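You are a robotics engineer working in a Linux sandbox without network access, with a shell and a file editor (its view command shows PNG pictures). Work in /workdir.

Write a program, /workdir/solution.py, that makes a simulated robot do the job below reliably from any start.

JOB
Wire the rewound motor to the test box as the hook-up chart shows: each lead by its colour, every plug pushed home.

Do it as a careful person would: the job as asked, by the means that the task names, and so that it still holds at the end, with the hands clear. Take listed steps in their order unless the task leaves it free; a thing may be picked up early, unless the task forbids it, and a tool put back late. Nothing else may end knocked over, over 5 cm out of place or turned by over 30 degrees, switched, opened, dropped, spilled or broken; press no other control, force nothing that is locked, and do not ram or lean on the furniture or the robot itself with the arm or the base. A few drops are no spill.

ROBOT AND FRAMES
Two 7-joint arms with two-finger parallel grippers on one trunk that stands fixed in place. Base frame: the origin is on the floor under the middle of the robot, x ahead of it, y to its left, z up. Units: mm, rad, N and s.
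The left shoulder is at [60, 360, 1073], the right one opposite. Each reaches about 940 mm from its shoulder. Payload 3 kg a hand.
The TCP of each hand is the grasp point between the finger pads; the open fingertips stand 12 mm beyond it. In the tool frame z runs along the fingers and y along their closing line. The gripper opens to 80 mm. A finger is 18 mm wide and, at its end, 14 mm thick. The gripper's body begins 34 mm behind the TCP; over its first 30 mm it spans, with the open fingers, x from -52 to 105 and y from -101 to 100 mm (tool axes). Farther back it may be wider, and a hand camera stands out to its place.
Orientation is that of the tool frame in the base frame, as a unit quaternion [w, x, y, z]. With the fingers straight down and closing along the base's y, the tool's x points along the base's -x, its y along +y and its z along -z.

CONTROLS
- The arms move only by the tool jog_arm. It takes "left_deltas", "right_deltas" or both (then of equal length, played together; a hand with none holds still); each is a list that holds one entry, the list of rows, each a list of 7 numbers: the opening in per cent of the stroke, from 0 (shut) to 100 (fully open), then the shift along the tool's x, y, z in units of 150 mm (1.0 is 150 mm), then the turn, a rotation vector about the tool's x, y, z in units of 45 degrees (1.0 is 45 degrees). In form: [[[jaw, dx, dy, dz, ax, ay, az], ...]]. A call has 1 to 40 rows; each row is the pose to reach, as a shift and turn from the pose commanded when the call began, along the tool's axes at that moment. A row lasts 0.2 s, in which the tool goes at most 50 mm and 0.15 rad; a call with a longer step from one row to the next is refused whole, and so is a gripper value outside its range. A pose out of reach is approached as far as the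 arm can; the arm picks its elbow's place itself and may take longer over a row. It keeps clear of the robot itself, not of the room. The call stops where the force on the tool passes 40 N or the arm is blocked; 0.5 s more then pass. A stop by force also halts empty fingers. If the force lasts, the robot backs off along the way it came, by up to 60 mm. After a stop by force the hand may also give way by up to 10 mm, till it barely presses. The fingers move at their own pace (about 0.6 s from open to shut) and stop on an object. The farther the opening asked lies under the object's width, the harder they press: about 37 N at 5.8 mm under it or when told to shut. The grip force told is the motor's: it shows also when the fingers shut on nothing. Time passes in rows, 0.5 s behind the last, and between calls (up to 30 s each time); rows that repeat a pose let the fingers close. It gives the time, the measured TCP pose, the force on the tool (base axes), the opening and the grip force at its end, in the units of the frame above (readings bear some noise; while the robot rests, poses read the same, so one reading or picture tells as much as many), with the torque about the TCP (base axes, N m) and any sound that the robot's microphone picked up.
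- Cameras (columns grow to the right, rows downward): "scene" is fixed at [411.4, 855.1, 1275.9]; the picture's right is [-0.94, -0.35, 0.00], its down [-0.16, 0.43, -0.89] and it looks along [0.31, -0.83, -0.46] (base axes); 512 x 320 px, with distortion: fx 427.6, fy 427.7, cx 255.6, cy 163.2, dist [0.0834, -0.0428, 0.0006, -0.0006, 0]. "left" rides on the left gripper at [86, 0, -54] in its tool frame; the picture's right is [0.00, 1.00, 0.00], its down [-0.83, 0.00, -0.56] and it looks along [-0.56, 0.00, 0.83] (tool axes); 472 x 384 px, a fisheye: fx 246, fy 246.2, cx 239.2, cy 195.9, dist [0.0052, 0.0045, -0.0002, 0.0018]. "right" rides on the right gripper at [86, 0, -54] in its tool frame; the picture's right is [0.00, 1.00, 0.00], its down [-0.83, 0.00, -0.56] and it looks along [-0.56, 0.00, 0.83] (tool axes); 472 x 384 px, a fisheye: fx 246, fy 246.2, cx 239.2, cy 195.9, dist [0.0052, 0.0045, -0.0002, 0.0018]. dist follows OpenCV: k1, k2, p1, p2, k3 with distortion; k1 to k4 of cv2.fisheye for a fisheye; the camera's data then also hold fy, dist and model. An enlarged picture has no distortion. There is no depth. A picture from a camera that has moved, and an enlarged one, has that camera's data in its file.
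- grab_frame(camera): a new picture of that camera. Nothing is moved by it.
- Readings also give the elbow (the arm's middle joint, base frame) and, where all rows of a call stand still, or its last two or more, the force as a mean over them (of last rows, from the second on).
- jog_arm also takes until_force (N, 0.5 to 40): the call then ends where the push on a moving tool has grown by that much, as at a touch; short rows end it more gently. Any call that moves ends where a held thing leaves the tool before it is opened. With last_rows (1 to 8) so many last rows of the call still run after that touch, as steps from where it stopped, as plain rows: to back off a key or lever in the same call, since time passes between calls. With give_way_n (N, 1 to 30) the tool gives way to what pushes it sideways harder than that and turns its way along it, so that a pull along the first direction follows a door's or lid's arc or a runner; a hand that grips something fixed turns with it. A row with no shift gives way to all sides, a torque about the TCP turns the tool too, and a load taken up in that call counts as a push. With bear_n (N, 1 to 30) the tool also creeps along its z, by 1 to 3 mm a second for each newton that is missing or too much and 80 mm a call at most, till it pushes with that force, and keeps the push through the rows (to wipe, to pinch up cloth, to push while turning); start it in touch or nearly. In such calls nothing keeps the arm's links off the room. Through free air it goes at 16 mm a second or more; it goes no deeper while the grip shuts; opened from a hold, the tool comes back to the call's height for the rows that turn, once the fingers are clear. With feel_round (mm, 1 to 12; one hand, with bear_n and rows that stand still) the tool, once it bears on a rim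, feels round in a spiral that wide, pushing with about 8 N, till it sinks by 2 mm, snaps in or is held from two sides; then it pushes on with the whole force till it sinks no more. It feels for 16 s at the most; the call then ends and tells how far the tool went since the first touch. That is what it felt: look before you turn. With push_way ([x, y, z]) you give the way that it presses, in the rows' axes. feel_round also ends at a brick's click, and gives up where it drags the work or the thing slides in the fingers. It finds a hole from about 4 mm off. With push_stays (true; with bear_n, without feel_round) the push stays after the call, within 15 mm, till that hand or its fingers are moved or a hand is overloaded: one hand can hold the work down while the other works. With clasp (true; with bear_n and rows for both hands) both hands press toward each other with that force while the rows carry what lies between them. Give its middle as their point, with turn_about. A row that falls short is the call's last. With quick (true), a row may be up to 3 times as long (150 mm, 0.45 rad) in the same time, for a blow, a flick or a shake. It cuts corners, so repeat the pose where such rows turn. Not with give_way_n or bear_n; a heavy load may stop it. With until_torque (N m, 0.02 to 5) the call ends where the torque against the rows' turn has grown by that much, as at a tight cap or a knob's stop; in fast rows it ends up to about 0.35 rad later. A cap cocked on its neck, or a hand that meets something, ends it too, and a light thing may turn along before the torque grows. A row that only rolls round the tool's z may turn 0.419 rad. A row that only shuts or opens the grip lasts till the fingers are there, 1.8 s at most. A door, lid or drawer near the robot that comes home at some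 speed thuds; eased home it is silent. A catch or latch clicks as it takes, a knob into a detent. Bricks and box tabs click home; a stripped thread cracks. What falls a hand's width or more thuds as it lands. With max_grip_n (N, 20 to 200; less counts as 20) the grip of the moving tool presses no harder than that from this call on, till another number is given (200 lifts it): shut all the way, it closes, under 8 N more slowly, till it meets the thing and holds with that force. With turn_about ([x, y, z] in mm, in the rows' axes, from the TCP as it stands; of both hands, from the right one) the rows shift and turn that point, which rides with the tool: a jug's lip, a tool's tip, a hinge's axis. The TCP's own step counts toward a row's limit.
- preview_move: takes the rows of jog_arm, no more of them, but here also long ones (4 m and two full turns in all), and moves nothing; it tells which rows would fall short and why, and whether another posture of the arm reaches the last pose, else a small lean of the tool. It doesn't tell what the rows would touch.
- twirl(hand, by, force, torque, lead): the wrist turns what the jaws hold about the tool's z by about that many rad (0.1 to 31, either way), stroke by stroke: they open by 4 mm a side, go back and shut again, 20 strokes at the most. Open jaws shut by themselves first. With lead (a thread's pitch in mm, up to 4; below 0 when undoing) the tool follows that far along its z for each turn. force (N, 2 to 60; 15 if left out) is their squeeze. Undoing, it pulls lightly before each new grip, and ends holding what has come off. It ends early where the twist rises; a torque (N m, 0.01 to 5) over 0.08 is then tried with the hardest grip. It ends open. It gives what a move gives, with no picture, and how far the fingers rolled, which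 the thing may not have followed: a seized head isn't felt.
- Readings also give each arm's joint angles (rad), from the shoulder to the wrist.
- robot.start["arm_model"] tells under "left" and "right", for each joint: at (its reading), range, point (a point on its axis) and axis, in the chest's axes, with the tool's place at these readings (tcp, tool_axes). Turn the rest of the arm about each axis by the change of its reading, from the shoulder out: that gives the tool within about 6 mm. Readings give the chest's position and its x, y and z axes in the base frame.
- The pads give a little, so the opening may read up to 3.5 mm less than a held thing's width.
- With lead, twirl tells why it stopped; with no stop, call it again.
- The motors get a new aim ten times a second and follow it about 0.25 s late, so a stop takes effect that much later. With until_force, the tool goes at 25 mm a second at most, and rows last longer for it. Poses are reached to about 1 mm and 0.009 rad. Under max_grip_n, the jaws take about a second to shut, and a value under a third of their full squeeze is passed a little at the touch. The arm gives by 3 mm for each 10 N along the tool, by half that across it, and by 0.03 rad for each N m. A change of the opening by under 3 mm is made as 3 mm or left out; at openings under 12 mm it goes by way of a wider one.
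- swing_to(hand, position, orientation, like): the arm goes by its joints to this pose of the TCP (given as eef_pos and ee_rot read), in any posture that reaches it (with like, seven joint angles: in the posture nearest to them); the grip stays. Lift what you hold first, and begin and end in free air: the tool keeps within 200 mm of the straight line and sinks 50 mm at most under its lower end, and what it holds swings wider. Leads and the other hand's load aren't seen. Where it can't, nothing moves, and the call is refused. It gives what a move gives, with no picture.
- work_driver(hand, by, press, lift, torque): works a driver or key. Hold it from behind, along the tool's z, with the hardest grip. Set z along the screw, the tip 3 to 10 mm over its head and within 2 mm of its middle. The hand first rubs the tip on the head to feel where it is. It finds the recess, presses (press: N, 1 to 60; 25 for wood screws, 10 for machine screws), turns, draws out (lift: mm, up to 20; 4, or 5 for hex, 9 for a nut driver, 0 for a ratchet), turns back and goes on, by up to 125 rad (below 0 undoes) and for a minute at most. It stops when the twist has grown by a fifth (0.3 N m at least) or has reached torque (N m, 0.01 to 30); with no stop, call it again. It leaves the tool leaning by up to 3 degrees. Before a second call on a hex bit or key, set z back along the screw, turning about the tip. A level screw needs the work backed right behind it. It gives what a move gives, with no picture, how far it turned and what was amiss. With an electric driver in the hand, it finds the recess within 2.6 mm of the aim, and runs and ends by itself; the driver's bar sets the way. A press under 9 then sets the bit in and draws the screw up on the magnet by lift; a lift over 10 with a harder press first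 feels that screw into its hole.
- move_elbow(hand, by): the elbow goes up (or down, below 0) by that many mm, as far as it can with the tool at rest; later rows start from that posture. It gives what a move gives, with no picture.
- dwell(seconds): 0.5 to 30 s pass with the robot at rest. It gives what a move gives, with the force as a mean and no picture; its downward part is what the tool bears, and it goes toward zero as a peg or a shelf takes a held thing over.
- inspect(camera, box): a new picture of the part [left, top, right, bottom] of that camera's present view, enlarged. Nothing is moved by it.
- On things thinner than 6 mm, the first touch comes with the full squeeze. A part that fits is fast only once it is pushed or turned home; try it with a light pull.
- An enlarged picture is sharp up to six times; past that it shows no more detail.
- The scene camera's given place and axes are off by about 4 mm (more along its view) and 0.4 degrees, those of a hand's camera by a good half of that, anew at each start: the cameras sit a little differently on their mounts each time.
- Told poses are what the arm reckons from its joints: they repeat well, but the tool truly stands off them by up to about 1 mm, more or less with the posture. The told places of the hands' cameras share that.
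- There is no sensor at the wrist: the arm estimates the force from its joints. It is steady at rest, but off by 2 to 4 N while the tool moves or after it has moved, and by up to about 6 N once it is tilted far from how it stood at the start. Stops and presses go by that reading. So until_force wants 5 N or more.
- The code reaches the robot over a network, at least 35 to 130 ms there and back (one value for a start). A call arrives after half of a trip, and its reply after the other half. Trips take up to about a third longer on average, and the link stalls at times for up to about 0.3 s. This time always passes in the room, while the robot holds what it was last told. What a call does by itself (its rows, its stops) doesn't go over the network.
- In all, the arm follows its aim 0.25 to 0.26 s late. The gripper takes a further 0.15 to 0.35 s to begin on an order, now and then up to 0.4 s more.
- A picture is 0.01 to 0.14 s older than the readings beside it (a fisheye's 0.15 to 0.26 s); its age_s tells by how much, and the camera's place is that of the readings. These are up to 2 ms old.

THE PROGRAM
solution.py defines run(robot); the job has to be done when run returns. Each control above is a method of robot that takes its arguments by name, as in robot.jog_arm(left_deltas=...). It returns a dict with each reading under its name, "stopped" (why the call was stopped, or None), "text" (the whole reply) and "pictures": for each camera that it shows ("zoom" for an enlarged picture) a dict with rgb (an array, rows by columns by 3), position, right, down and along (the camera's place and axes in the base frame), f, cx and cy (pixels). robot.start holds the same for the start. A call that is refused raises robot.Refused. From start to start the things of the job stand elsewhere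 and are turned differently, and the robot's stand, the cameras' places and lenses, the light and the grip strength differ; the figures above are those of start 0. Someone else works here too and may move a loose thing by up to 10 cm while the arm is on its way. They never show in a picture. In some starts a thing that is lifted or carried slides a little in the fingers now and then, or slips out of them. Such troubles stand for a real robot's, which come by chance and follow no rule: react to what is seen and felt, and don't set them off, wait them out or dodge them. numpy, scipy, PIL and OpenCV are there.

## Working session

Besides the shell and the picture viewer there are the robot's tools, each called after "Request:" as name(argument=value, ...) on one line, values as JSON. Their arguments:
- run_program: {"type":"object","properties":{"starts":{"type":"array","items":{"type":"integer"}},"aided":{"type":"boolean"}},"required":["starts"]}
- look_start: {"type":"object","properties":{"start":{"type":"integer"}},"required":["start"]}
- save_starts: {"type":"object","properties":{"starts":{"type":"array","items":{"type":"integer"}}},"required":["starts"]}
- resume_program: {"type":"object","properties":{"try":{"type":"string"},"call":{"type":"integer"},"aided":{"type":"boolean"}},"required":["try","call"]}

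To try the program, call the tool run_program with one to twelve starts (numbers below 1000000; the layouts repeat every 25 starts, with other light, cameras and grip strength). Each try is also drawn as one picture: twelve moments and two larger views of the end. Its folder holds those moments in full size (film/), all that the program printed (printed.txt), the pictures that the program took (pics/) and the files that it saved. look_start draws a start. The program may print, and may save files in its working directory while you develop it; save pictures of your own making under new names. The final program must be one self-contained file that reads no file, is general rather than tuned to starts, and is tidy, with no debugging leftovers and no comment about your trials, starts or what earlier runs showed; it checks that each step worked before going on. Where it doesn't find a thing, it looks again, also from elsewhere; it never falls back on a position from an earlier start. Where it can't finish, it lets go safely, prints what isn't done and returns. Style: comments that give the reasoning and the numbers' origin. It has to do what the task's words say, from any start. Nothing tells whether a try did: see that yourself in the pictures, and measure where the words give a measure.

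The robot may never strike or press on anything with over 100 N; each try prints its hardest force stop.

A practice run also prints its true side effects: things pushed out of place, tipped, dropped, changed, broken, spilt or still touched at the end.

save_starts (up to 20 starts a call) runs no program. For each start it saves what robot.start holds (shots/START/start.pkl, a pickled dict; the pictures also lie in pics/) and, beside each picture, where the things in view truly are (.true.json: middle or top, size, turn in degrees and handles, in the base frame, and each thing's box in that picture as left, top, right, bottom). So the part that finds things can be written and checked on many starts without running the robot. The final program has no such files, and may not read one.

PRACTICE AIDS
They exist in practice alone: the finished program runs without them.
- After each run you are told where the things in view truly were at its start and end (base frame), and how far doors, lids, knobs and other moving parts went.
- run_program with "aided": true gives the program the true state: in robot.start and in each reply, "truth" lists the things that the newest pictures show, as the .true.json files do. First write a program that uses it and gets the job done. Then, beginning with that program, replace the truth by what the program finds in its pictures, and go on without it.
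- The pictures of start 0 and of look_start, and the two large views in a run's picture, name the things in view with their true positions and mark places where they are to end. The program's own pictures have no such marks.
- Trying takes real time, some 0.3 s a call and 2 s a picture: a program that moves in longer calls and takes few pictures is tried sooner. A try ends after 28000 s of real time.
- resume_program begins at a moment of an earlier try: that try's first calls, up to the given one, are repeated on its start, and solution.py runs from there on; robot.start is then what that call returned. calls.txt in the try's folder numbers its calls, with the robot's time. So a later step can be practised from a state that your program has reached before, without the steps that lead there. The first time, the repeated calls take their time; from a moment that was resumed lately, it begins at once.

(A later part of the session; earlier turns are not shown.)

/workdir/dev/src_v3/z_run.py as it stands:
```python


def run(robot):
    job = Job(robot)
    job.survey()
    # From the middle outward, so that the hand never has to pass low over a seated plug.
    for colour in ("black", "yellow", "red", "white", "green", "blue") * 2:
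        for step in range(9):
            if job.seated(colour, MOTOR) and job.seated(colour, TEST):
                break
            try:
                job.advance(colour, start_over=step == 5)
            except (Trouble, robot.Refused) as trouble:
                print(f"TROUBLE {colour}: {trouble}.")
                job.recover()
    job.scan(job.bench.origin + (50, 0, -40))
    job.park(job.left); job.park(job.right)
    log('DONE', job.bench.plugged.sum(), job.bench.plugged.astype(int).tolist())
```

```bash
cd /workdir/dev; cat src/e_fine.py src/f_grips.py src/g_insert.py
```

```text
# ---------------------------------------------------------------- measuring close up

def slopes(view, blur):
    """How sharply the colour changes along the picture's rows and along its columns."""
    c = cv2.GaussianBlur(np.sqrt(view.rgb.astype(np.float32)), (0, 0), blur)
    # The root keeps one glaring edge from outvoting many faint ones.
    return [np.sqrt(blur * norm(cv2.Sobel(c, -1, dx, 1 - dx)) + 0.3) for dx in (1, 0)]


def outline(eye_along, eye_off):
    """Points (along, across, toward the eye) on a plug's sides and on its ends, as seen from an eye."""
    sides = [(s, side * r, r * r / eye_off) for side in (-1, 1) for s, r in
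             [(s, 1.9) for s in np.arange(3, 15.0)] + [(s, 5.95) for s in np.arange(18, 45, 2.0)]
             + [(s, np.interp(s, (BODY_END, TAIL_END), (3.5, 2.75))) for s in np.arange(47, 56, 2.0)]]
    ends = []
    # Each end is chamfered: of its two rims, the one that looks farthest out makes the outline.
    for way, rims, across in ((-1, ((0, 0.9), (1.2, 1.6), (2.2, 1.9)), np.linspace(-0.7, 0.7, 5)),
                              (-1, ((PIN, 5.0), (PIN + 1, 6.0)), np.outer((-1, 1), np.linspace(2.7, 4.7, 6)).ravel()),
                              (1, ((BODY_END, 5.0), (BODY_END - 1, 6.0)), np.outer((-1, 1), np.linspace(3.9, 4.8, 5)).ravel()),
                              (1, ((TAIL_END, 2.75),), (-2.5, -2.3, 2.3, 2.5))):
        for w in across:
            choices = [(s, w, m * np.sqrt(r * r - w * w)) for s, r in rims for m in (-1, 1)]
            ends.append(max(choices, key=lambda c: way * (c[0] - eye_along) / (eye_off - c[2])))
    return np.array(sides), np.array(ends)


def measure_held(views, tip, axis, doubt):
    """Fits the outline of the plug in the fingers. Tip and axis are in the tool frame, as guess and as result.

    The plug stands still in the pictures while its background changes, so their median keeps only its edges.
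    `doubt` is for the shift along the plug, across the view and toward the eye (mm), and for two tilts (degrees).
    """
    view = views[-1]
    eye = (view.eye - view.p) @ view.R
    toward = unit((eye - tip) - axis * ((eye - tip) @ axis))
    across = np.cross(axis, toward)
    parts = outline((tip - eye) @ axis, (eye - tip) @ toward)
    spread = np.array([*doubt, 0.015])      # the last is for the width, which varies as the faceted body is rolled

    def pose(t):
        middle = tip - 36 * axis + t[:, :1] * axis + t[:, 1:2] * across + t[:, 2:3] * toward
        return middle, unit(axis + np.radians(t[:, 3:4]) * toward + np.radians(t[:, 4:5]) * across)

    def edges(t, images):
        middle, a = pose(t)
        w = unit(np.cross(a, toward))
        total = 0
        for part, image in zip(parts, images):
            radial = part[:, 1:2] * w[:, None] + part[:, 2:3] * np.cross(w, a)[:, None]
            points = middle[:, None] + (36 - part[:, :1]) * a[:, None] + radial * (1 + t[:, None, 5:])
            total = total + view.sample(image, view.p + points @ view.R.T).mean(1)
        return total - np.log1p((t / spread) ** 2) @ (0.05, 0.05, 0.05, 0.2, 0.05, 0.1)

    pixel = norm(eye - tip) / view.focal[0]
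    coarse, fine = (np.median([slopes(v, blur) for v in views], 0) for blur in (0.45 / pixel, 1.5))
    shifts = np.stack(np.meshgrid(*(np.linspace(-2.5, 2.5, n) for n in (21, 11, 7, 7)), 0, 0), -1).reshape(-1, 6) * spread
    starts = []
    for t in shifts[np.argsort(-edges(shifts, coarse))[:300]]:
        if len(starts) < 6 and all(norm((t - other) / spread) > 1.5 for other in starts):
            starts.append(t)
    found = [climb(lambda t: edges(t, coarse), t, spread * 0.4, 8)[0] for t in starts]
    t, fit = max((climb(lambda t: edges(t, fine), t, spread * 0.2, 24) for t in found), key=lambda f: f[1])
    middle, a = pose(t[None])
    log("   held", t, "q", fit - float(fine[0].mean() + fine[1].mean()), "tip", middle[0] + 36 * a[0])  #DBG
    return middle[0] + 36 * a[0], a[0]


def measure_socket(view, guess):
    """The middle of the dark collar near `guess`, and how clear its edge is."""
    rim = heading(np.arange(0, 360, 6.0))

    def contrast(centres, image, gap):
        at = view.project(centres[:, None] + SOCKET_RADIUS * rim)
        along = np.roll(at, 1, 1) - np.roll(at, -1, 1)
        out = unit(along[..., ::-1] * (1, -1))
        out *= np.sign(np.sum(out * (at - at.mean(1, keepdims=True)), -1, keepdims=True))
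        return np.tanh((sample(image, at + gap * out) - sample(image, at - gap * out)) / 40).mean(1)

    coarse, fine = (cv2.GaussianBlur(view.rgb.astype(np.float32).mean(-1), (0, 0), blur) for blur in (4.0, 1.5))
    steps = np.arange(-11, 11.1, 1.0)
    centres = guess + np.stack(np.meshgrid(steps, steps, steps[3:-3]), -1).reshape(-1, 3)
    centre = climb(lambda c: contrast(c, coarse, 4.0), centres[contrast(centres, coarse, 6.0).argmax()], (1, 1, 1), 10)[0]
    return climb(lambda c: contrast(c, fine, 1.0), centre, (0.3, 0.3, 0.3), 20)


# ---------------------------------------------------------------- ways to hold a plug

DOWN = frame(-Z, -X)


class Grip:
    """A way to hold a plug: `angle` from the fingers' direction to the plug's, toward the camera."""

    def __init__(self, angle, reach, roll=np.inf, skew=0, play=14):
        self.angle, self.axis = angle, turn(Y, angle) @ Z
        self.reach = reach      # from the pin's tip to the TCP
        self.roll = roll        # the arm's last joint stays under this
        self.skew = skew        # a plug that lies askew between the fingers turns straight as they shut
        self.opening = (12 + 18 * abs(np.sin(np.radians(skew)))) / np.cos(np.radians(skew)) + play
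        self.cost = abs(skew) / 25 + (14 - play) / 10

    def variants(self, most):
        return [Grip(self.angle, self.reach, self.roll, skew, play) for skew in range(-most, most + 1, 15) for play in (14, 9)]

    def pose(self, plug, floor):
        """Where the hand takes the plug: as deep between the pads as the floor under the fingertips allows."""
        axes = frame(turn(Z, self.skew) @ plug.axis, Z)
        R, up = axes @ frame(self.axis, -Z).T, axes[:, 0]
        p = plug.at(self.reach) + 3 * up
        sunk = floor + 1.0 - hand_points(p, R, self.opening)[:2 * len(FINGER), 2].min()
        return p + up * max(sunk, 0) / up[2], R

    def __repr__(self):  #DBG
        return f"<grip {self.angle} skew {self.skew} open {self.opening:.0f}>"  #DBG


# From the upper end of the last joint's range, the way to the test box would wind the cable round the hand.
LEANING, SQUARE = Grip(44, 41.0), Grip(-90, 38.5, roll=0.3)
STEEP_ANGLE = 33
ANY_GRIPS = [Grip(sign * angle, 33.0) for angle in (90, 65, 115, 45, 135) for sign in (-1, 1)]


def upright(axis, lean):
    """The tool frame in which a plug along `axis` (tool frame) points down, the hand leaning toward `lean`."""
    return frame(-Z, -lean) @ frame(axis, Z).T


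def hand_points(p, R, opening):
    return p + np.vstack(hand_parts(opening)) @ R.T


def fits(bench, p, R, opening, margin, skip=None):
    """Whether the hand has room there; only its fingers may come down to the table."""
    points, n = hand_points(p, R, opening), 2 * len(FINGER)
    room = bench.clearance(points, skip)
    return room[n:].min() > margin and room[:n].min() > 0 and points[n:, 2].min() > bench.table + 4


def on_body(hand):
    """Whether the fingers are shut on a plug's body: 12 mm, less what the pads give."""
    return 9.5 < hand.width < 12.4


# ---------------------------------------------------------------- from the fingers into a socket

# Where to try (along the view, across it). A pin finds its hole from 0.8 mm off, and the
# pictures leave more doubt along the view.
POKES = [(0, 0), (-1.15, 0), (1.15, 0), (-0.6, 1), (0.6, -1), (-0.6, -1), (0.6, 1), (-2.3, 0), (2.3, 0)]
GIVE = 0.62         # mm that the outstretched arm yields for each newton


class Plugging:
    """A hand that holds a plug, and the socket that the plug belongs in."""

    def __init__(self, hand, row, col, lean, tip, axis):
        self.hand, self.bench = hand, hand.bench
        self.row, self.col, self.socket = row, col, hand.bench.socket(row, col)
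        self.lean, self.side = lean, np.cross(Z, lean)
        self.tip, self.axis = tip, axis         # of the plug, in the tool frame
        self.hole, self.rest_force = self.socket, hand.force
        self.last_pose = None

    def pin(self):
        return self.hand.p + self.hand.R @ self.tip

    def depth(self):
        return self.hole[2] - self.pin()[2]

    def attitude(self):
        """The tool frame for the way in. Two degrees off upright, the leaning grip's camera clears the test box."""
        return turn(self.side, -2 * (self.row == MOTOR)) @ upright(self.axis, self.lean)

    def rel(self, p):  #DBG
        return np.array([p @ self.lean, p @ self.side, p[2]])  #DBG

    def free_height(self, start, end, R):
        """The lowest height, from that of `end` up, at which the pin can go level from `start` to `end`."""
        way = end + np.linspace(0, 1, 12)[:, None] * level(start - end)
        for rise in (0, 8, 16, 30, 45, 60):
            if all(fits(self.bench, at - R @ self.tip, R, 12, 3) and self.bench.clearance(at) > 6 for at in way + rise * Z):
                break
        return end[2] + rise

    def glide(self, target, R, hold=0):
        """Takes the pin's tip level to a place, over whatever stands between."""
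        hand = self.hand
        start = hand.aim + hand.aim_R @ self.tip
        z = self.free_height(start, target, R)
        for at in (level(start) + max(z, start[2]) * Z, level(target) + z * Z, target):
            p = at - R @ self.tip
            if norm(p - hand.aim) > 0.1 and not hand.line(p, R, hold=hold * (norm(at - target) < 0.1)):
                raise Trouble("the hand was stopped on its way to the socket")

    def glimpse(self):
        if not on_body(self.hand):
            raise Trouble("the plug has slipped in the fingers")
        return self.hand.look(box_round(np.array([self.tip + 8 * self.axis, self.tip - 60 * self.axis]), 12))

    def see_plug(self):
        """Measures how the plug sits in the fingers, against three backgrounds."""
        start, R = self.pin(), self.attitude()
        views = [self.glimpse()]
        for back, way in ((7, 1), (14, -1)):
            self.glide(start + back * self.lean + 5 * way * self.side, turn(Z, 5 * way) @ R)
            views.append(self.glimpse())
        # The camera's mount leaves the distance in doubt. Under a square grip, the cable's pull tilts the plug.
        self.tip, self.axis = measure_held(views, self.tip, self.axis, (3.5, 1.2, 2.5, 1.5 if self.row == MOTOR else 2.8, 1.0))

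    def see_hole(self, R):
        """The socket as the camera that sees the plug sees it, so that the camera's own errors cancel; and its eye."""
        # Under a square grip the plug itself hides the hole from lower down.
        over = self.socket + (14 if self.row == MOTOR else 28) * Z
        looks = []
        for aside, up in ((0, 0), (14, 6), (-14, 6), (0, 24)):      # a cable may hang in the way
            self.glide(over + aside * self.side + up * Z, R, hold=2)
            view = self.hand.zoom(self.socket, 39)
            looks.append((*measure_socket(view, self.socket), view.eye))
            log("   socket", self.rel(looks[-1][0] - self.socket), "clear", looks[-1][1])  #DBG
            if looks[-1][1] > 0.5:
                break
        hole, clear, eye = max(looks, key=lambda look: look[1])
        if clear < 0.36:
            raise Trouble("something covers the socket")
        return hole, eye

    def locate_hole(self, side):
        hand, R = self.hand, self.attitude()
        hole, eye = self.see_hole(R)
        self.rest_force = hand.force
        # The picture gives the direction to the hole well, but not its distance. The pin, set
        # on the collar beside the hole, gives the height at which that direction meets the box.
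        beside = level(hole + 4.5 * side * self.side) - R @ self.tip
        hand.line(beside + (hole[2] + 8) * Z)
        if hand.line(beside + (hole[2] - 9) * Z, step=1, until_force=6):
            raise Trouble("the pin did not meet the box")
        before = self.pin()  #DBG
        # The touch may have pushed the plug back between the pads.
        self.tip, self.axis = measure_held([self.glimpse()], self.tip, self.axis, (2.0, 0.4, 0.5, 0.6, 0.5))
        ray = hole - eye
        self.hole = hole + ray * (self.pin()[2] - hole[2]) / ray[2]
        self.sized = hole  #DBG
        log("   hole touch", self.rel(self.hole - hole), "tip moved", self.rel(self.pin() - before), "tilt", self.rel(R @ self.axis), "reach", hand.p[2] - self.socket[2])  #DBG
        hand.line(level(hand.aim) + (hand.p[2] + 4) * Z, R)

    def find_hole(self):
        hand, R = self.hand, self.attitude()
        top = 0
        for deep, side in POKES:
            spot = self.hole + deep * self.lean + side * self.side - R @ self.tip
            hand.rows([(level(hand.aim) + (spot[2] + 4) * Z, R)] + [(spot + h * Z, R) for h in (4, 3, 2, 1, 0, -1, -2.5, -4, -5.5)], pressing=True)
            if hand.stopped:
                break
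            # Each miss may shift the plug a little in the pads, so a hit is told from the miss before.
            if self.depth() > top + 2.0:
                log("   poke", deep, side, self.rel(self.pin() - self.hole), self.rel(hand.force - self.rest_force))  #DBG
                return True
            top = np.clip(self.depth(), 0, top + 0.4)
            log("    miss", self.rel(self.pin() - self.hole), self.rel(hand.force - self.rest_force))  #DBG
        return False

    def sink(self):
        """Slides the pin in as far as it goes freely, 10 mm, and turns the hand up round the plug to make room.

        In the leaning grip the camera would meet the test box; in the square one the palm, if the plug has slid back.
        """
        hand = self.hand
        if self.row == MOTOR:
            angle = max(np.degrees(np.arccos(-hand.aim_R[2, 2])) - STEEP_ANGLE, 0)
        else:
            angle = 12 * (hand.p[2] + self.depth() - PIN - self.socket[2] < 21)
        log("   steepen", angle)  #DBG
        pivot = (self.tip - 36 * self.axis) * (1, 0, 1)       # the middle of the pads' hold
        pads = hand.p + hand.R @ pivot
        stem = self.pin() - pads
        steps = [(turn(self.side, -part * angle), down) for part, down in ((0.05, 1.5), (0.1, 3), (0.2, 4.5), (0.45, 4.5), (0.7, 4.5), (1, 4.5))]
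        hand.rows([(pads + T @ (hand.aim - pads) - down * Z, T @ hand.aim_R) for T, down in steps], pressing=True)
        # The hole has kept the plug upright.
        self.tip, self.axis = pivot + stem @ hand.R, unit(-Z @ hand.R * (1, 0, 1))

    def press(self, stages, sound="snap"):
        """Pushes with each (force, sway) in turn, till the sound is heard. Below 0 the force pulls."""
        hand, since = self.hand, len(self.hand.heard)
        # Pushed up, the arm yields outward too, by a fifth as much; the push leans against that.
        way = 0.2 * unit(level(hand.kin.shoulder - hand.p)) - Z
        for force, sway in stages:
            if sound in hand.heard[since:] or not -4 < self.depth() < PIN + 3:
                break
            move = GIVE * (force - (hand.force - self.rest_force)[2]) * way
            places = [hand.aim + move * s for s in np.linspace(0.2, 1, 5)]
            # A pin that stands a little aslant jams. Swayed to and fro it passes through upright, and goes on.
            places += [places[-1] + sway * (np.sin(a) * self.lean + 0.3 * np.sin(2 * a) * self.side)
                       for a in np.linspace(0, 2 * np.pi, 17)[1:] if sway]
            hand.rows([(p, hand.aim_R) for p in places], pressing=True)
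            log("   press", force, sway, self.rel(self.pin() - self.hole), self.rel(hand.force - self.rest_force), hand.width)  #DBG
            if hand.stopped:
                break
        return sound in hand.heard[since:]

    def let_go(self):
        hand = self.hand
        hand.aim = hand.p
        hand.line(hold=1, pressing=True)
        hand.grip(20)

    def back_off(self):
        self.let_go()
        self.hand.line(self.hand.aim - 45 * self.hand.aim_R[:, 2], step=5, until_force=12)

    def press_on_shoulder(self):
        """For a fit that is tighter than the pads hold: they take the tail and bear on the body's rear face."""
        hand = self.hand
        self.let_go()
        R = hand.aim_R
        low = np.array([9.0, 0, FINGERTIP]) if self.row == MOTOR else np.array([-9.0, 0, self.tip[2]])
        stem = level(hand.p + hand.R @ (self.tip * (1, 0, 1))) + self.hole[2] * Z
        hand.line(stem + (BODY_END + 1) * Z - R @ low, hold=1)
        hand.grip(7)
        if hand.line(hand.aim - (PIN + 4) * Z, step=1, until_force=6):
            return False
        hand.grip(0)
        self.tip = low + (-BODY_END * Z) @ R
        return self.press([(16, 3), (20, 6), (24, 8), (28, 4), (32, 4), (32, 8)])

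    def push_home(self):
        hand, since = self.hand, len(self.hand.heard)
        self.sink()
        self.press([(14, 0), (18, 0), (20, 1), (22, 2), (24, 3), (26, 4), (26, 5)])
        log("   DATA", hand.side, self.row, "sized", self.rel(self.pin() - self.sized), "touch", self.rel(self.pin() - self.hole))  #DBG
        self.last_pose = hand.p + (self.depth() - PIN) * Z, hand.aim_R, self.tip, self.axis
        # If the hand went down the whole way and nothing snapped, the pads have slid along the plug.
        return "snap" in hand.heard[since:] or self.depth() > PIN and self.press_on_shoulder()

    def run(self):
        hand = self.hand
        for side in (1, -1, 1):
            self.see_plug()
            self.locate_hole(side)
            if self.find_hole() and self.push_home():
                self.bench.plugged[self.row, self.col] = True
                return self.back_off()
            hand.line(level(hand.p) + (hand.p[2] + self.depth() + 16) * Z, step=2.5, pressing=True)
        raise Trouble("the plug did not go home")

    def undo(self):
        """Takes the seated plug as it was last held, and pulls it out."""
        hand, since = self.hand, len(self.hand.heard)
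        p, R, self.tip, self.axis = self.last_pose
        hand.jaw = 20
        hand.travel(p - 45 * R[:, 2], R, LOOP_HEIGHT)
        hand.line(p + 2 * R[:, 2], step=4, until_force=10)
        self.rest_force = hand.force
        hand.grip(0)
        self.tip = (self.hole - PIN * Z - hand.p) @ hand.R
        if on_body(hand):
            self.press([(-12, 0), (-17, 1), (-21, 2), (-25, 3), (-28, 4)], "pop")
        if not (on_body(hand) and ("pop" in hand.heard[since:] or self.depth() < 2)):
            self.back_off()
            raise Trouble("the plug would not come out again")
        hand.heard = hand.heard[:since]         # that pop was meant
        self.bench.plugged[self.row, self.col] = False
```

```bash
cd /workdir/dev; cat src/h_job.py src/z_run.py; cat lg2.sh
```

```text
# ---------------------------------------------------------------- the job

# The hook-up chart, and the labels of the sockets from the robot's left to its right.
CHART = {"red": ("1", "LOW"), "blue": ("2", "MID"), "yellow": ("3", "HIGH"),
         "black": ("N", "COM"), "green": ("C1", "RUN"), "white": ("C2", "AUX")}
LABELS = (("1", "2", "3", "N", "C1", "C2"), ("RUN", "LOW", "COM", "HIGH", "AUX", "MID"))

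SCAN_BOX = (104, 0, 374, 270)       # the part of a hand's picture that its fingers leave free
HANG = 305.0                        # from the TCP that holds one plug to the tip of the other, as it hangs
SHEDDING = 470.0                    # lifted this high, a lead lets go of one that it was hooked into
LANDING = 350.0                     # from the motor's socket to where the hanging plug is to touch down
# How far from that socket it comes to lie, and the best way there (degrees from straight ahead), for the
# middle sockets and those farther out. Beyond the box's end the cable arches wider; the last two ways part.
RESTING = ((228.0, 110.0), (168.0, 114.0), (150.0, 96.0))


def column(colour, row):
    return LABELS[row].index(CHART[colour][row])


class Job:
    def __init__(self, robot):
        self.hands = self.left, self.right = Hand(robot, "left"), Hand(robot, "right")
        self.bench = None
        self.last_seen = {}         # by colour: where a loose plug lay
        self.pluggings = {}         # by colour and row: how the plug was put in
        self.misses = []            # picks that failed: the plug's place and the tool's frame
        self.lanes = []             # the ways in which leads were trailed: colour and direction
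        self.taken = None           # the hand that took something last, and its pose then

    # ------------------------------------------------------------ looking round

    def survey(self):
        left, right = self.hands
        left.line((600, 330, 1010), DOWN, step=45)
        for x, y in ((660, -70), (700, -150), (620, 20)):
            right.line((x, y, 1020), DOWN, step=45, hold=1, jaw=80)
            view = right.look()
            origin, yaw, fit = find_sockets(view, 760)
            if fit > 0.7:
                break
        else:
            raise Trouble("the two socket boxes are not in sight")
        # The picture gives the height to 4 mm only; a touch beside the test box's sockets tells it exactly.
        right.line(origin - 22 * X + 45 * Z, jaw=0)
        right.line(right.aim - 28 * Z)
        if right.line(right.aim - 20 * Z, step=2, until_force=6):
            raise Trouble("the test box is not where it seemed to be")
        top = right.p[2] - 13.6
        log("touch", top, "seen", origin)  #DBG
        right.line(right.aim + 60 * Z)
        self.bench = left.bench = right.bench = view.bench = Bench(level(origin) + top * Z, yaw)
        self.park(right)
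        left.line(self.bench.origin + (60, 200, 260), hold=1, step=45, jaw=80)
        self.bench.find_chart([view, left.look()])
        for side in (1, -1):
            views = self.scan(self.bench.origin + (70, side * 260, -BOX_HEIGHT))
            for colour in set(CHART) - set(self.last_seen):
                plugs = [plug for plug in find_plugs(self.bench, views, colour) if plug.score > 0.72]
                log("survey", colour, plugs)  #DBG
                if plugs:
                    self.last_seen[colour] = np.mean([plug.middle for plug in plugs[:2]], 0)

    def park(self, hand):
        hand.travel(np.array([480, hand.sign * 480, self.bench.table + 280]), DOWN, 200)

    def make_room(self, hand):
        other = self.left if hand is self.right else self.right
        if other.sign * other.p[1] < 400 or other.p[2] < self.bench.table + 200:
            self.park(other)

    def nearest_first(self, point):
        return sorted(self.hands, key=lambda hand: -hand.sign * self.bench.local(point)[1])

    def scan(self, spot):
        """Two pictures of the table round a spot, taken 90 mm apart."""
        for tilt in (15, 0, -20):       # the more the fingers point outward, the farther the camera sees
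            R = turn(Y, tilt) @ DOWN
            eye = level(spot) + (self.bench.table + 320) * Z - 320 * np.tan(np.radians(23 - tilt)) * X
            for hand in self.nearest_first(spot):
                first, second = (eye - R @ CAMERA + way * hand.sign * Y for way in (45, -45))
                if hand.posture(second, R, spare=30) is not None and hand.posture(first, R) is not None:
                    self.make_room(hand)
                    hand.travel(first, R, 200)
                    hand.line(jaw=80, hold=2)
                    views = [hand.look(SCAN_BOX)]
                    hand.line(second, hold=1)
                    views.append(hand.look(SCAN_BOX))
                    self.bench.note_leads(views)
                    return views
        return []

    def search(self, colour, find, sure):
        """Looks for a colour where it was last seen, then all over the table, till a find scores `sure`.

        Gives the pictures with the clearest find, and all that was found in them.
        """
        bench = self.bench
        spots = [bench.origin + (x, y, -BOX_HEIGHT) for x, y in ((60, 260), (60, -260), (30, 0), (180, 30), (60, 520), (60, -520))]
        if colour in self.last_seen:
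            spots = [self.last_seen[colour]] + sorted(spots, key=lambda spot: norm(spot - self.last_seen[colour]))
        best, result = 0, ([], [])
        for spot in spots:
            if best < sure and self.within_reach_of_cable(colour, spot):
                views = self.scan(spot)
                found = [plug for plug in find(bench, views, colour) if self.within_reach_of_cable(colour, plug.middle)] if views else []
                log("search", colour, spot, found)  #DBG
                if found and found[0].score > best:
                    best, result = found[0].score, (views, found)
                    self.last_seen[colour] = found[0].middle
        return result

    def within_reach_of_cable(self, colour, point):
        return all(norm(point - self.bench.socket(row, column(colour, row))) < 340 for row in (TEST, MOTOR) if self.seated(colour, row))

    def seated(self, colour, row):
        return self.bench.plugged[row, column(colour, row)]

    # ------------------------------------------------------------ planning

    def reaches(self, hand, plug, grip):
        """The posture in which the hand takes a plug so, if there is one and the way down to it is free."""
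        p, R = grip.pose(plug, self.bench.floor(plug.middle))
        if all(fits(self.bench, p + rise * Z, R, grip.opening, 4) for rise in (0, 25, 50)):
            if hand.posture(p + 90 * Z, R, roll=grip.roll) is not None:
                return hand.posture(p, R, roll=grip.roll)

    def choose_grip(self, hands, plugs, grips, views, clutter):
        """The plainest way to take one of the plugs: hand, plug and grip.

        Leads may cover the share `clutter` of the strip that a finger sweeps; a cable covers a fifth, a plug half.
        """
        def cost(plug, grip):
            p, R = grip.pose(plug, self.bench.floor(plug.middle))
            points = p + np.array([(x, side * y, FINGERTIP - 3) for x in (-8, -4, 0, 4, 8) for side in (-1, 1)
                                   for y in np.linspace(4, grip.opening / 2 + 13, 12)]) @ R.T
            off = norm(np.cross(points - plug.middle, plug.axis))
            # What covers a place in only one picture is a cable in the air.
            seen = [np.min([view.sample(view.likeness(colour), points) for view in views], 0) * (colour != plug.colour or off > 12)
                    for colour in CHART]
            covered = 2 * np.max(seen, 0)[off > 7].mean()
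            tried = sum(1 + 2 * (norm(rotvec(R.T @ R_then)) < 0.1) for at, R_then in self.misses if norm(at - plug.middle) < 12)
            return grip.cost + 6 * covered + 1 - abs(R[2, 2]) + 5 * (1 - plug.score) + tried if covered < clutter else np.inf

        best, choice = np.inf, None
        for least, plug, grip in sorted(((cost(p, g), p, g) for p in plugs for g in grips), key=lambda option: option[0]):
            for hand in hands:
                q = self.reaches(hand, plug, grip) if least < best - 0.3 else None
                if q is not None and least + 0.5 * hand.strain(q) < best:
                    best, choice = least + 0.5 * hand.strain(q), (hand, plug, grip)
        return choice

    def plan_lean(self, hand, grip, row, col):
        """Which way the hand leans while it plugs in: toward the robot, and to its shoulder if it must."""
        socket = self.bench.socket(row, col)
        if row == MOTOR and hand.sign * (col - 2.5) > 1:      # it would trail the lead through the others
            return None
        for yaw in ((19, 10, 0, 30, 40) if row == MOTOR else (0, 10, 19)):
            lean = heading(180 - hand.sign * yaw)
            R = upright(grip.axis, lean)
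            p = socket + (grip.reach - 6) * Z + 9 * lean
            if fits(self.bench, p, R, 12, 0, (row, col)) and hand.posture(p, R, spare=25) is not None:
                return lean

    def resting_places(self, colour, side, trailed):
        """Places for a lead's second plug while its first is in the motor's socket, with the way there; the best first."""
        bench, col = self.bench, column(colour, MOTOR)
        distance, liked = RESTING[int(abs(col - 2.5))]
        distance, veer = (distance, 20) if trailed else (max(distance, 200), 0)     # the arching cable turns a trailed plug
        angles = np.arange(80, 131, 4.0)
        foot = level(bench.socket(MOTOR, col)) + (bench.table + BODY_RADIUS) * Z
        ways = heading(side * angles)
        spots, lanes = foot + distance * ways, foot + ways[:, None] * np.arange(distance - 30, LANDING, 15)[:, None]
        room = bench.free_room(lanes, colour)
        worth = np.minimum(room[:, :5].min(1), 45) + 0.4 * np.minimum(room, 35).mean(1) + np.minimum(bench.clearance(spots), 70)
        worth -= 1.2 * np.abs(angles - liked) + sum(40 * (norm(ways - way) < 0.15) for lead, way in self.lanes if lead == colour)
        return [(Plug(colour, spots[k], heading(side * (angles[k] + veer))), ways[k]) for k in np.argsort(-worth)]

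    def open_places(self, colour, near):
        """Places in the open for a plug of a lead that is loose at both ends; roomy and near ones first."""
        bench = self.bench
        spots = (bench.origin + grid(-90, 151, -460, 461, BODY_RADIUS - BOX_HEIGHT, 30.0)).reshape(-1, 3)
        room = np.minimum(bench.free_room(spots, colour), bench.clearance(spots) - 20)
        order = np.argsort(0.05 * norm(spots - near) - np.minimum(room, 65))
        return [Plug(colour, spots[k], heading(yaw)) for k in order[:60] if room[k] > 35 for yaw in (-90.0, 90.0, 0.0)]

    # ------------------------------------------------------------ picking and putting down

    def pick(self, hand, plug, grip, firmly=False):
        """Takes a loose plug. Gives its tip and axis in the tool frame."""
        floor = self.bench.floor(plug.middle)
        p, R = grip.pose(plug, floor)
        log("   pick", hand.side, plug, grip)  #DBG
        self.misses.append((plug.middle, R))
        self.make_room(hand)
        hand.jaw = grip.opening
        hand.travel(p + 50 * Z, R, 200, grip.roll)
        for k in range(3):
            seen = refit_plug(hand.zoom([plug.at(-15), plug.at(75)], 15), plug)
            log("   close", seen)  #DBG
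            if seen.score < (0.45 if k else 0.6):
                raise Trouble(f"the {plug.colour} plug is not where it was seen")
            moved, plug = norm(seen.middle - plug.middle), seen
            p, R = grip.pose(plug, floor)
            hand.line(p + 14 * Z, R, hold=1)
            if moved < 3 and k > 0:
                break
        # The fingertips go down onto the table. The force is only an estimate, so one stop may be a false one.
        hand.line(p - 1.5 * Z, step=4, until_force=8) or hand.p[2] < p[2] + 1 or hand.line(p - 1.5 * Z, step=2, until_force=8)
        if hand.p[2] > p[2] + (2.5 if firmly else 6):
            raise Trouble(f"something lies under the fingers beside the {plug.colour} plug")
        hand.grip(0)
        log("   gripped", hand.width, "z", hand.p[2] - p[2], hand.q)  #DBG
        if not (on_body(hand) if plug.probes is PLUG_PROBES else 1 < hand.width < 5):
            hand.grip(grip.opening)
            raise Trouble(f"the fingers did not close on the {plug.colour} lead alone")
        self.misses.pop()
        self.taken = hand, p, R, grip
        axis = unit(plug.axis @ hand.R * (1, 0, 1)) if grip.skew == 0 else grip.axis
        tip = ((plug.at(grip.reach) - hand.p) @ hand.R + grip.reach * axis) * (1, 0, 1)
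        log("   prior", tip, axis)  #DBG
        return tip, axis

    def put_down(self, hand, p, R, grip):
        hand.travel(p + 20 * Z, R, 110, grip.roll)
        hand.line(p + 1.5 * Z, step=4, until_force=8)
        hand.grip(24)

    def recover(self):
        """After a step that failed: what a hand holds goes back to where it lay, or else down where it is."""
        for hand in self.hands:
            if hand.jaw == 0:
                if hand.width > 1 and self.taken and self.taken[0] is hand:
                    try:
                        self.put_down(*self.taken)
                    except Trouble:
                        hand.line(level(hand.aim) + (self.bench.table + 20) * Z, step=5, until_force=8)
                hand.grip(24)

    def trail(self, plugging, colour):
        """Carries the first plug to the motor's box so that the second comes to lie where it can be taken."""
        hand, bench = plugging.hand, self.bench
        places = self.resting_places(colour, hand.sign, trailed=True)
        place, way = next(((place, way) for place, way in places
                           if any(self.reaches(hand, place, grip) is not None for grip in SQUARE.variants(30)[::2])), places[0])
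        self.last_seen[colour] = place.middle
        self.lanes.append((colour, way))
        hand.rise(bench.table + SHEDDING)
        # The cable leaves the hand on its far side, and hangs about 55 mm beyond the TCP.
        landing = level(plugging.socket) + LANDING * way - 55 * X + bench.table * Z
        hand.travel(landing + (HANG + 30) * Z, DOWN, HANG + 17)
        # Let down slowly, the swinging plug first touches at the middle of its swing, and stays there.
        # Then it is tipped over, and dragged the last way, which lines it up. The lower the hand
        # stays, the farther from the boxes the plug is left; so it passes in front of the seated plugs.
        R, before = plugging.attitude(), plugging.socket - 28 * X
        low = plugging.free_height(before + 170 * way, before + 14 * Z, R)
        end = level(before) + low * Z - R @ plugging.tip
        log("   rest", place, "way", np.degrees(np.arctan2(way[1], way[0])), "low", low - bench.origin[2])  #DBG
        for p, R_there, step in ((landing + (HANG - 30) * Z - 20 * way, DOWN, 3), (end + 170 * way, R, 18), (end, R, 15)):
            if not hand.line(p, R_there, step):
                raise Trouble(f"the hand was stopped as it carried the {colour} lead")
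        log("   trailed", hand.p - end, hand.q)  #DBG

    def draw_out(self, hand, colour):
        """Lays a lead that hangs from the hand straight on the table, beside the boxes."""
        lanes = self.bench.origin + grid(-60, 101, 200, 451, -BOX_HEIGHT, 20.0) * (1, hand.sign, 1)
        lane = lanes[np.minimum(self.bench.free_room(lanes, colour), 60).mean(1).argmax()]
        hand.travel(lane[0] + (HANG + 30) * Z, DOWN, HANG + 17)
        hand.line(lane[-4] + 90 * Z, step=12)
        hand.line(lane[-1] + 30 * Z, step=12)
        hand.grip(24)
        self.last_seen[colour] = lane[5]

    # ------------------------------------------------------------ the steps for one lead

    def plug_in(self, hand, plug, grip, row, lean):
        plugging = Plugging(hand, row, column(plug.colour, row), lean, *self.pick(hand, plug, grip, firmly=True))
        self.pluggings[plug.colour, row] = plugging, self.taken
        if row == MOTOR:
            self.trail(plugging, plug.colour)
        else:
            R = plugging.attitude()
            hand.travel(plugging.socket + 70 * Z - 15 * X - R @ plugging.tip, R, 110)
        plugging.run()

    def unplug(self, colour, row):
        """Pulls a plug out, and carries it over the loose one, which would catch on other leads if it were dragged."""
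        plugging, taken = self.pluggings[colour, row]
        self.make_room(plugging.hand)
        plugging.undo()
        self.taken = taken
        plugging.hand.travel(level(self.last_seen[colour]) + (self.bench.table + LOOP_HEIGHT) * Z, DOWN, 130)
        return plugging

    def lay_again(self, colour):
        """The second plug can't be taken: the first comes out again, and the lead is trailed another way."""
        log("   lay again", colour)  #DBG
        plugging = self.unplug(colour, MOTOR)
        self.trail(plugging, colour)
        plugging.run()

    def fetch_by_cable(self, colour):
        """Neither plug can be taken: the lead is lifted by its cable and drawn out."""
        views, stretches = self.search(colour, find_cable, 0.4)
        stretches += [Plug(colour, s.middle, -s.axis, s.score, s.probes) for s in stretches]
        choice = stretches and self.choose_grip(self.hands, stretches, [g for a in (90, 65, 45) for g in Grip(a, BODY_MIDDLE).variants(30)[1::2]], views, 0.5)
        if not choice:
            raise Trouble(f"no part of the {colour} lead is within reach")
        self.pick(*choice)
        self.draw_out(choice[0], colour)

    def advance(self, colour, finish):
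        """One step with a lead. Tells if it is done: at both ends, or without `finish` at the motor's with the other at hand."""
        if self.seated(colour, TEST):
            if not self.seated(colour, MOTOR):      # that end has been pulled out: the lead is begun anew
                self.last_seen[colour] = self.bench.socket(MOTOR, column(colour, MOTOR))
                self.draw_out(self.unplug(colour, TEST).hand, colour)
            return self.seated(colour, TEST)
        row, wanted = (TEST, SQUARE) if self.seated(colour, MOTOR) else (MOTOR, LEANING)
        log("=====", colour, row, finish)  #DBG
        views, plugs = self.search(colour, find_plugs, 0.74)
        leans = {hand: self.plan_lean(hand, wanted, row, column(colour, row)) for hand in self.hands}
        able = [hand for hand in self.hands if leans[hand] is not None]
        if not able:
            raise Trouble(f"no hand gets at the {colour} lead's socket")
        missed = {plug: sum(norm(at - plug.middle) < 12 for at, _ in self.misses) for plug in plugs}
        choice = self.choose_grip(able, [plug for plug in plugs if missed[plug] < 2], wanted.variants(30), views, 0.13)
        if choice:
            if row == TEST and not finish:
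                log("   ready", choice[0].side, choice[1:])  #DBG
                return True
            self.plug_in(*choice, row, leans[choice[0]])
            return row == TEST
        choice = self.choose_grip(self.hands, [plug for plug in plugs if missed[plug] < 3], [g for grip in ANY_GRIPS for g in grip.variants(45)], views, 0.35)
        if not (choice and self.move(*choice, row, wanted, able)):
            self.lay_again(colour) if row == TEST else self.fetch_by_cable(colour)
        return False

    def move(self, hand, plug, grip, row, wanted, able):
        """Lays a plug where one of the `able` hands can take it with the `wanted` grip; tells if there is such a place."""
        straight = Grip(grip.angle, grip.reach)
        if row == TEST:
            places = [place for place, _ in self.resting_places(plug.colour, hand.sign, trailed=False)]
        else:
            places = self.open_places(plug.colour, plug.middle)
        for place in places:
            if any(self.reaches(h, place, wanted) is not None for h in able) and self.reaches(hand, place, straight) is not None:
                log("   move to", place)  #DBG
                self.pick(hand, plug, grip)
                self.last_seen[plug.colour] = place.middle
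                self.put_down(hand, *straight.pose(place, self.bench.table), straight)
                return True
        return False

    # ------------------------------------------------------------ the whole job

    def work_on(self, colour, finish):
        for _ in range(7):
            try:
                if self.advance(colour, finish):
                    return
            except (Trouble, self.left.robot.Refused) as trouble:
                print(f"With the {colour} lead, {trouble}; looking again.")
                self.recover()

    def wire(self):
        """From the middle outward, so that the hand never passes a seated plug's cable on its way in.

        A finished lead falls into a loop toward the side that it came from, and would cover the motor's
        outer sockets. So the four outer leads go into the motor's box first, and are finished from the top down.
        """
        leads = sorted(CHART, key=lambda colour: abs(column(colour, MOTOR) - 2.4))
        for group in (leads[:2], leads[2:]):
            for colour in group:
                if not self.seated(colour, MOTOR):
                    self.work_on(colour, finish=False)
            for colour in reversed(group):
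                self.work_on(colour, finish=True)

    def check(self):
        """Looks at every socket from two places, since a cable may hide one. Tells if each holds its plug."""
        bench = self.bench
        views = self.scan(bench.origin + (50, 0, -BOX_HEIGHT))
        bare = np.array([[max(emptiness(view, bench.socket(row, col)) for view in views) for col in range(6)] for row in (TEST, MOTOR)])
        log("check", bare.ravel(), [hand.heard.count("pop") for hand in self.hands])  #DBG
        # A plug pops as it comes out; if none was heard to, only a collar that is plainly bare counts.
        bench.plugged &= bare < (0.68 if any("pop" in hand.heard for hand in self.hands) else 0.92)
        return bench.plugged.all()


def run(robot):
    job = Job(robot)
    job.survey()
    for _ in range(2):
        job.wire()
        if job.check():
            break
    job.park(job.left)
    job.park(job.right)
    log('DONE', job.bench.plugged.sum(), job.bench.plugged.astype(int).tolist(), job.left.time, job.right.time)  #DBG
#!/bin/bash
# events only: lg2.sh run_dir_prefix [from] [to]
f=$(ls -d /workdir/runs/$1*/ | head -1)printed.txt
python3 - $f <<'P' | cut -c1-${W:-150} | sed -n "${2:-1},${3:-400}p"
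import sys,re
n=0; out=[]; miss=0; press=0; socks=[]; lastpress=''
for l in open(sys.argv[1]):
    l=re.sub(r' +',' ',l.strip()).replace('[ ','[').replace(' ]',']'); l=re.sub(r' dip -?0 ',' ',l)
    w=l.split(' ')[0]
    if w=='picture': n=int(l.split()[1]); continue
    if w in('prior','survey','grid','touch','held','close','trailed','gripped','steepen') or l.startswith('heard: snap'): continue
    if w=='stopped':
        if 'changed by as much' in l: continue
        l=re.sub(r'stopped in row.*hand\): ','',l)
    if w=='socket': socks.append(l.split()[-1]); continue
    if w=='hole': hole=l; continue
    if w=='miss': miss+=1; continue
    if w=='poke': continue
    if w=='press': press+=1; lastpress=l.split()[1]; continue
    if w=='DATA':
        l=f"IN {l.split()[1]} clear {','.join(socks)} misses {miss} press {lastpress} err {l[l.index('touch')+6:]} reach {hole.split()[-1]}"; miss=press=0; socks=[]
    if w=='search': l=re.sub(r'^search (\w+) \[.*?\] ',r's ',l); l=re.sub(r'<\w+ ','<',l); l=re.sub(r'\.\d*( |\])(?=[-\d ]|$)',r'\1',l)
    if w in('pick','rest','ready','move'): l=re.sub(r'(\d)\.\d*( |\])',r'\1\2',l)
    if w=='With' and (miss or socks): l+=f' (misses {miss}, clear {socks})'; miss=0; socks=[]
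    if w=='=====': print(); print(f'[{n}]',l[6:],end=' | ')
    elif w in('With','check','DONE','stopped','heard:','swing','lay','Traceback'): print(f'\n    [{n}] !',l,end=' ')
    elif w in('IN',): print(f'\n    [{n}]',l,end='')
    else: print(l,end=' | ')
print()
P
```

```bash
cd /workdir/dev; cat lg.sh; cat sh.py; cat dv.py; W=230 ./lg2.sh 030_start26
```

```text
#!/bin/bash
# condensed log: lg.sh run_dir_prefix [from] [to]
f=$(ls -d /workdir/runs/$1*/ | head -1)printed.txt
awk '/^   picture/{n=$2; next} {print "[" n "] " $0}' $f | grep -v -E "^\[[0-9]*\] (   prior|   open|survey|grid|touch|   held|   close)" | sed -E 's/stopped in row ([0-9]+) \([a-z ]*\): the force on the tool changed.*got/row \1 touch/; s/\(the readings.*one//; s/ +/ /g; s/ dip -?0 / /g' | grep -v "row [0-9]* touch" | cut -c1-${W:-170} | sed -n "${2:-1},${3:-400}p"
from dv import *
import sys
ims=[]; run=None
for a in sys.argv[3:]:
    if '_' in a: run=a; continue
    n=int(a); im=top(V(run,n).rgb); cv2.putText(im,str(n),(8,34),0,1.1,(255,0,255),2); ims.append(im)
sheet(ims,int(sys.argv[1]),float(sys.argv[2]))
from lib import *
import glob
def rd(run):
    return sorted(glob.glob(f'/workdir/runs/{run}*'))
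def V(d,n):
    if not d.startswith('/'): d=rd(d)[0]
    o=pickle.load(open(f'{d}/v{n:03d}.pkl','rb')); v=View(o['pic'],o['p'],o['R'],o['width']); v.side=o['side']; bb=o.get('bench')
    if bb: v.bench=Bench(bb[0],np.degrees(np.arctan2(bb[1][1,0],bb[1][0,0]))); v.bench.plugged=bb[2]
    v.name=f'v{n:03d}'; return v
def top(im): return np.ascontiguousarray(im[::-1,::-1])
def sheet(ims,cols,scale=1,path='/workdir/dev/m1.png'):
    ims=[np.clip(i*255,0,255).astype(np.uint8) if i.dtype!=np.uint8 else i for i in ims]
    ims=[np.dstack([i]*3) if i.ndim==2 else i for i in ims]
    ims=[cv2.resize(i,None,fx=scale,fy=scale,interpolation=cv2.INTER_AREA) for i in ims]
    h=max(i.shape[0] for i in ims)+2; w=max(i.shape[1] for i in ims)+2; rows=(len(ims)+cols-1)//cols
    out=np.zeros((rows*h,cols*w,3),np.uint8)
    for k,i in enumerate(ims): out[k//cols*h:k//cols*h+i.shape[0],k%cols*w:k%cols*w+i.shape[1]]=i
    cv2.imwrite(path,out[...,::-1])
import json
def truth(layout):
    seen={}
    for f in glob.glob(f'/workdir/shots/{layout}/pics/*.true.json'):
        for t in json.load(open(f))['things']:
            if t['name'].endswith('plug'): seen[tuple(t['centre'])]=t['name'].split()[0]
    return [(c,np.array(p)) for p,c in seen.items()]
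def draw_held(v,tip,axis,scale=2):
    eye=(v.eye-v.p)@v.R; toward=unit((eye-tip)-axis*((eye-tip)@axis)); w=np.cross(axis,toward)
    im=cv2.resize(v.rgb,None,fx=scale,fy=scale,interpolation=cv2.INTER_CUBIC)
    im=(255*(im/255.)**0.7).astype(np.uint8)
    for part,c in zip(outline((tip-eye)@axis,(eye-tip)@toward),((255,0,0),(0,255,0))):
        P=tip-part[:,:1]*axis+part[:,1:2]*w+part[:,2:3]*toward
        for u in (v.project(v.p+P@v.R.T)+0.5)*scale-0.5: cv2.circle(im,(int(round(u[0])),int(round(u[1]))),1,c,-1)
    return im

[6] black 1 False | s [<[737 -363 724] yaw 85 s 0.89>, <[781 -367 724] yaw 83 s 0.85>] | pick right <black [737 -363 724] yaw 85 s 0.89> <grip 44 skew 0 open 26> | rest <black [756 -350 724] yaw -124 s 1.00> way -104 low 14.0 | IN
[15] black 0 False | s [<[771 -355 724] yaw -128 s 0.86>] | ready right (<black [771 -355 724] yaw -128 s 0.86>, <grip -90 skew -15 open 31>) | 
[17] yellow 1 False | s [<[707 77 735] yaw -102 s 0.85>, <[747 68 737] yaw -103 s 0.80>] | move to <yellow [696 140 724] yaw 90 s 1.00> | pick left <yellow [707 77 735] yaw -102 s 0.85> <grip -90 skew 0 open 26> | 
[21] yellow 1 False | s [<[693 150 731] yaw 81 s 0.89>, <[746 62 724] yaw -10 s 0.81>] | pick right <yellow [693 150 731] yaw 81 s 0.89> <grip 44 skew 0 open 26> | rest <yellow [726 -381 724] yaw -132 s 1.00> way -112 low 14.0 | I
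[30] yellow 0 False | s [<[685 -391 724] yaw -137 s 0.91>] | move to <yellow [684 -358 724] yaw -124 s 1.00> | pick right <yellow [685 -391 724] yaw -137 s 0.91> <grip 65 skew 0 open 26> | 
[34] yellow 0 False | s [<[678 -352 724] yaw -150 s 0.86>] | ready right (<yellow [678 -352 724] yaw -150 s 0.86>, <grip -90 skew -30 open 38>) | 
[36] yellow 0 True | s [<[677 -352 732] yaw -150 dip 1 s 0.86>] | pick right <yellow [677 -352 732] yaw -150 dip 1 s 0.86> <grip -90 skew -30 open 38> | 
    [40] ! With the yellow lead, something lies under the fingers beside the yellow plug; looking again. 
[40] yellow 0 True | s [<[677 -350 724] yaw -149 s 0.87>] | pick right <yellow [677 -350 724] yaw -149 s 0.87> <grip -90 skew -30 open 38> | 
    [49] ! With the yellow lead, the pin did not meet the box; looking again. (misses 0, clear ['0.72']) 
[49] yellow 0 True | s [<[682 -351 731] yaw 177 dip 8 s 0.82>] | pick right <yellow [682 -351 731] yaw 177 dip 8 s 0.82> <grip -90 skew 0 open 26> | 
    [57] ! With the yellow lead, the pin did not meet the box; looking again. (misses 0, clear ['0.61']) 
[57] yellow 0 True | s [<[688 -350 731] yaw 160 dip 1 s 0.85>] | pick right <yellow [688 -350 731] yaw 160 dip 1 s 0.85> <grip -90 skew 0 open 26> | 
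    [65] ! With the yellow lead, the pin did not meet the box; looking again. (misses 0, clear ['0.8']) 
[65] yellow 0 True | s [<[696 -346 724] yaw 144 s 0.84>] | pick right <yellow [696 -346 724] yaw 144 s 0.84> <grip -90 skew 0 open 26> | IN right clear 0.78 misses 0 press 22 err [-2.26 0.08 -16.28] reach 32.3 | 
[75] black 0 True | s [<[770 -355 724] yaw -128 s 0.87>] | pick right <black [770 -355 724] yaw -128 s 0.87> <grip -90 skew -15 open 31> | IN right clear 0.56 misses 0 press 20 err [-1.61 -0.14 -14.47] reach 31.7 | 
[84] red 1 False | s [<[607 35 724] yaw -67 s 0.96>, <[648 52 724] yaw -67 s 0.94>] | pick left <red [607 35 724] yaw -67 s 0.96> <grip 44 skew 0 open 26> | rest <red [749 66 724] yaw 132 s 1.00> way 112 low 14.0 | IN left clear 0
[93] red 0 False | s [<[742 60 724] yaw 131 s 0.91>] | ready left (<red [742 60 724] yaw 131 s 0.91>, <grip -90 skew 0 open 26>) | 
[95] white 1 False | s [<[825 -408 724] yaw 72 s 0.96>, <[867 -421 724] yaw 71 s 0.93>] | pick right <white [825 -408 724] yaw 72 s 0.96> <grip 44 skew 0 open 26> | rest <white [771 -372 724] yaw -124 s 1.00> way -104 low 14.0 | I
[104] white 0 False | s [<[764 -370 724] yaw -123 s 0.95>] | ready right (<white [764 -370 724] yaw -123 s 0.95>, <grip -90 skew -15 open 31>) | 
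[106] green 1 False | s [<[810 98 724] yaw -109 s 0.89>, <[852 83 724] yaw -108 s 0.84>] | pick left <green [810 98 724] yaw -109 s 0.89> <grip 44 skew 30 open 38> | rest <green [775 95 724] yaw 124 s 1.00> way 104 low 14.0 | IN l
[115] green 0 False | s [<[769 80 724] yaw 121 s 0.94>] | ready left (<green [769 80 724] yaw 121 s 0.94>, <grip -90 skew 0 open 26>) | 
[117] blue 1 False | s [<[631 -382 724] yaw 101 s 0.94>, <[709 -376 724] yaw 86 s 0.92>] | pick right <blue [631 -382 724] yaw 101 s 0.94> <grip 44 skew 0 open 26> | rest <blue [796 -398 724] yaw -116 s 1.00> way -96 low 14.0 | IN
[126] blue 0 False | s [<[793 -377 724] yaw -118 s 0.93>] | ready right (<blue [793 -377 724] yaw -118 s 0.93>, <grip -90 skew -30 open 33>) | 
[128] blue 0 True | s [<[793 -377 724] yaw -118 s 0.93>] | pick right <blue [793 -377 724] yaw -118 s 0.93> <grip -90 skew -30 open 33> | 
    [132] ! With the blue lead, something lies under the fingers beside the blue plug; looking again. 
[132] blue 0 True | s [<[793 -376 724] yaw -118 s 0.92>] | pick right <blue [793 -376 724] yaw -118 s 0.92> <grip -90 skew -15 open 26> | 
    [136] ! With the blue lead, something lies under the fingers beside the blue plug; looking again. 
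[136] blue 0 True | s [<[794 -376 724] yaw -118 s 0.92>] | move to <blue [688 -407 724] yaw -128 s 1.00> | pick right <blue [794 -376 724] yaw -118 s 0.92> <grip -115 skew 0 open 21> | 
[140] blue 0 True | s [<[687 -399 724] yaw -127 s 0.95>] | pick right <blue [687 -399 724] yaw -127 s 0.95> <grip -90 skew 0 open 26> | IN right clear 0.54 misses 0 press 20 err [-0.98 0.26 -16.4] reach 37.6 | 
[149] green 0 True | s [<[769 79 724] yaw 121 s 0.93>] | pick left <green [769 79 724] yaw 121 s 0.93> <grip -90 skew 0 open 26> | IN left clear 0.6 misses 0 press 20 err [-1.05 -0.47 -15.02] reach 37.6 | 
[158] white 0 True | s [<[766 -364 724] yaw -125 s 0.95>] | pick right <white [766 -364 724] yaw -125 s 0.95> <grip -90 skew -15 open 31> | IN right clear 0.64 misses 0 press 18 err [-1.23 -0.11 -15.52] reach 33.4 | 
[168] red 0 True | s [<[742 57 724] yaw 131 s 0.89>] | pick left <red [742 57 724] yaw 131 s 0.89> <grip -90 skew 0 open 26> | IN left clear 0.64 misses 0 press 20 err [-0.02 -0.3 -16.02] reach 37.3 | 
    [179] ! check [0.24 0.24 0.27 0.22 0.23 0.28 0.22 0.3 0.41 0.17 0.2 0.24] [0, 0] 
    [179] ! DONE 12 [[1, 1, 1, 1, 1, 1], [1, 1, 1, 1, 1, 1]] 1508.2 1512.2 
```

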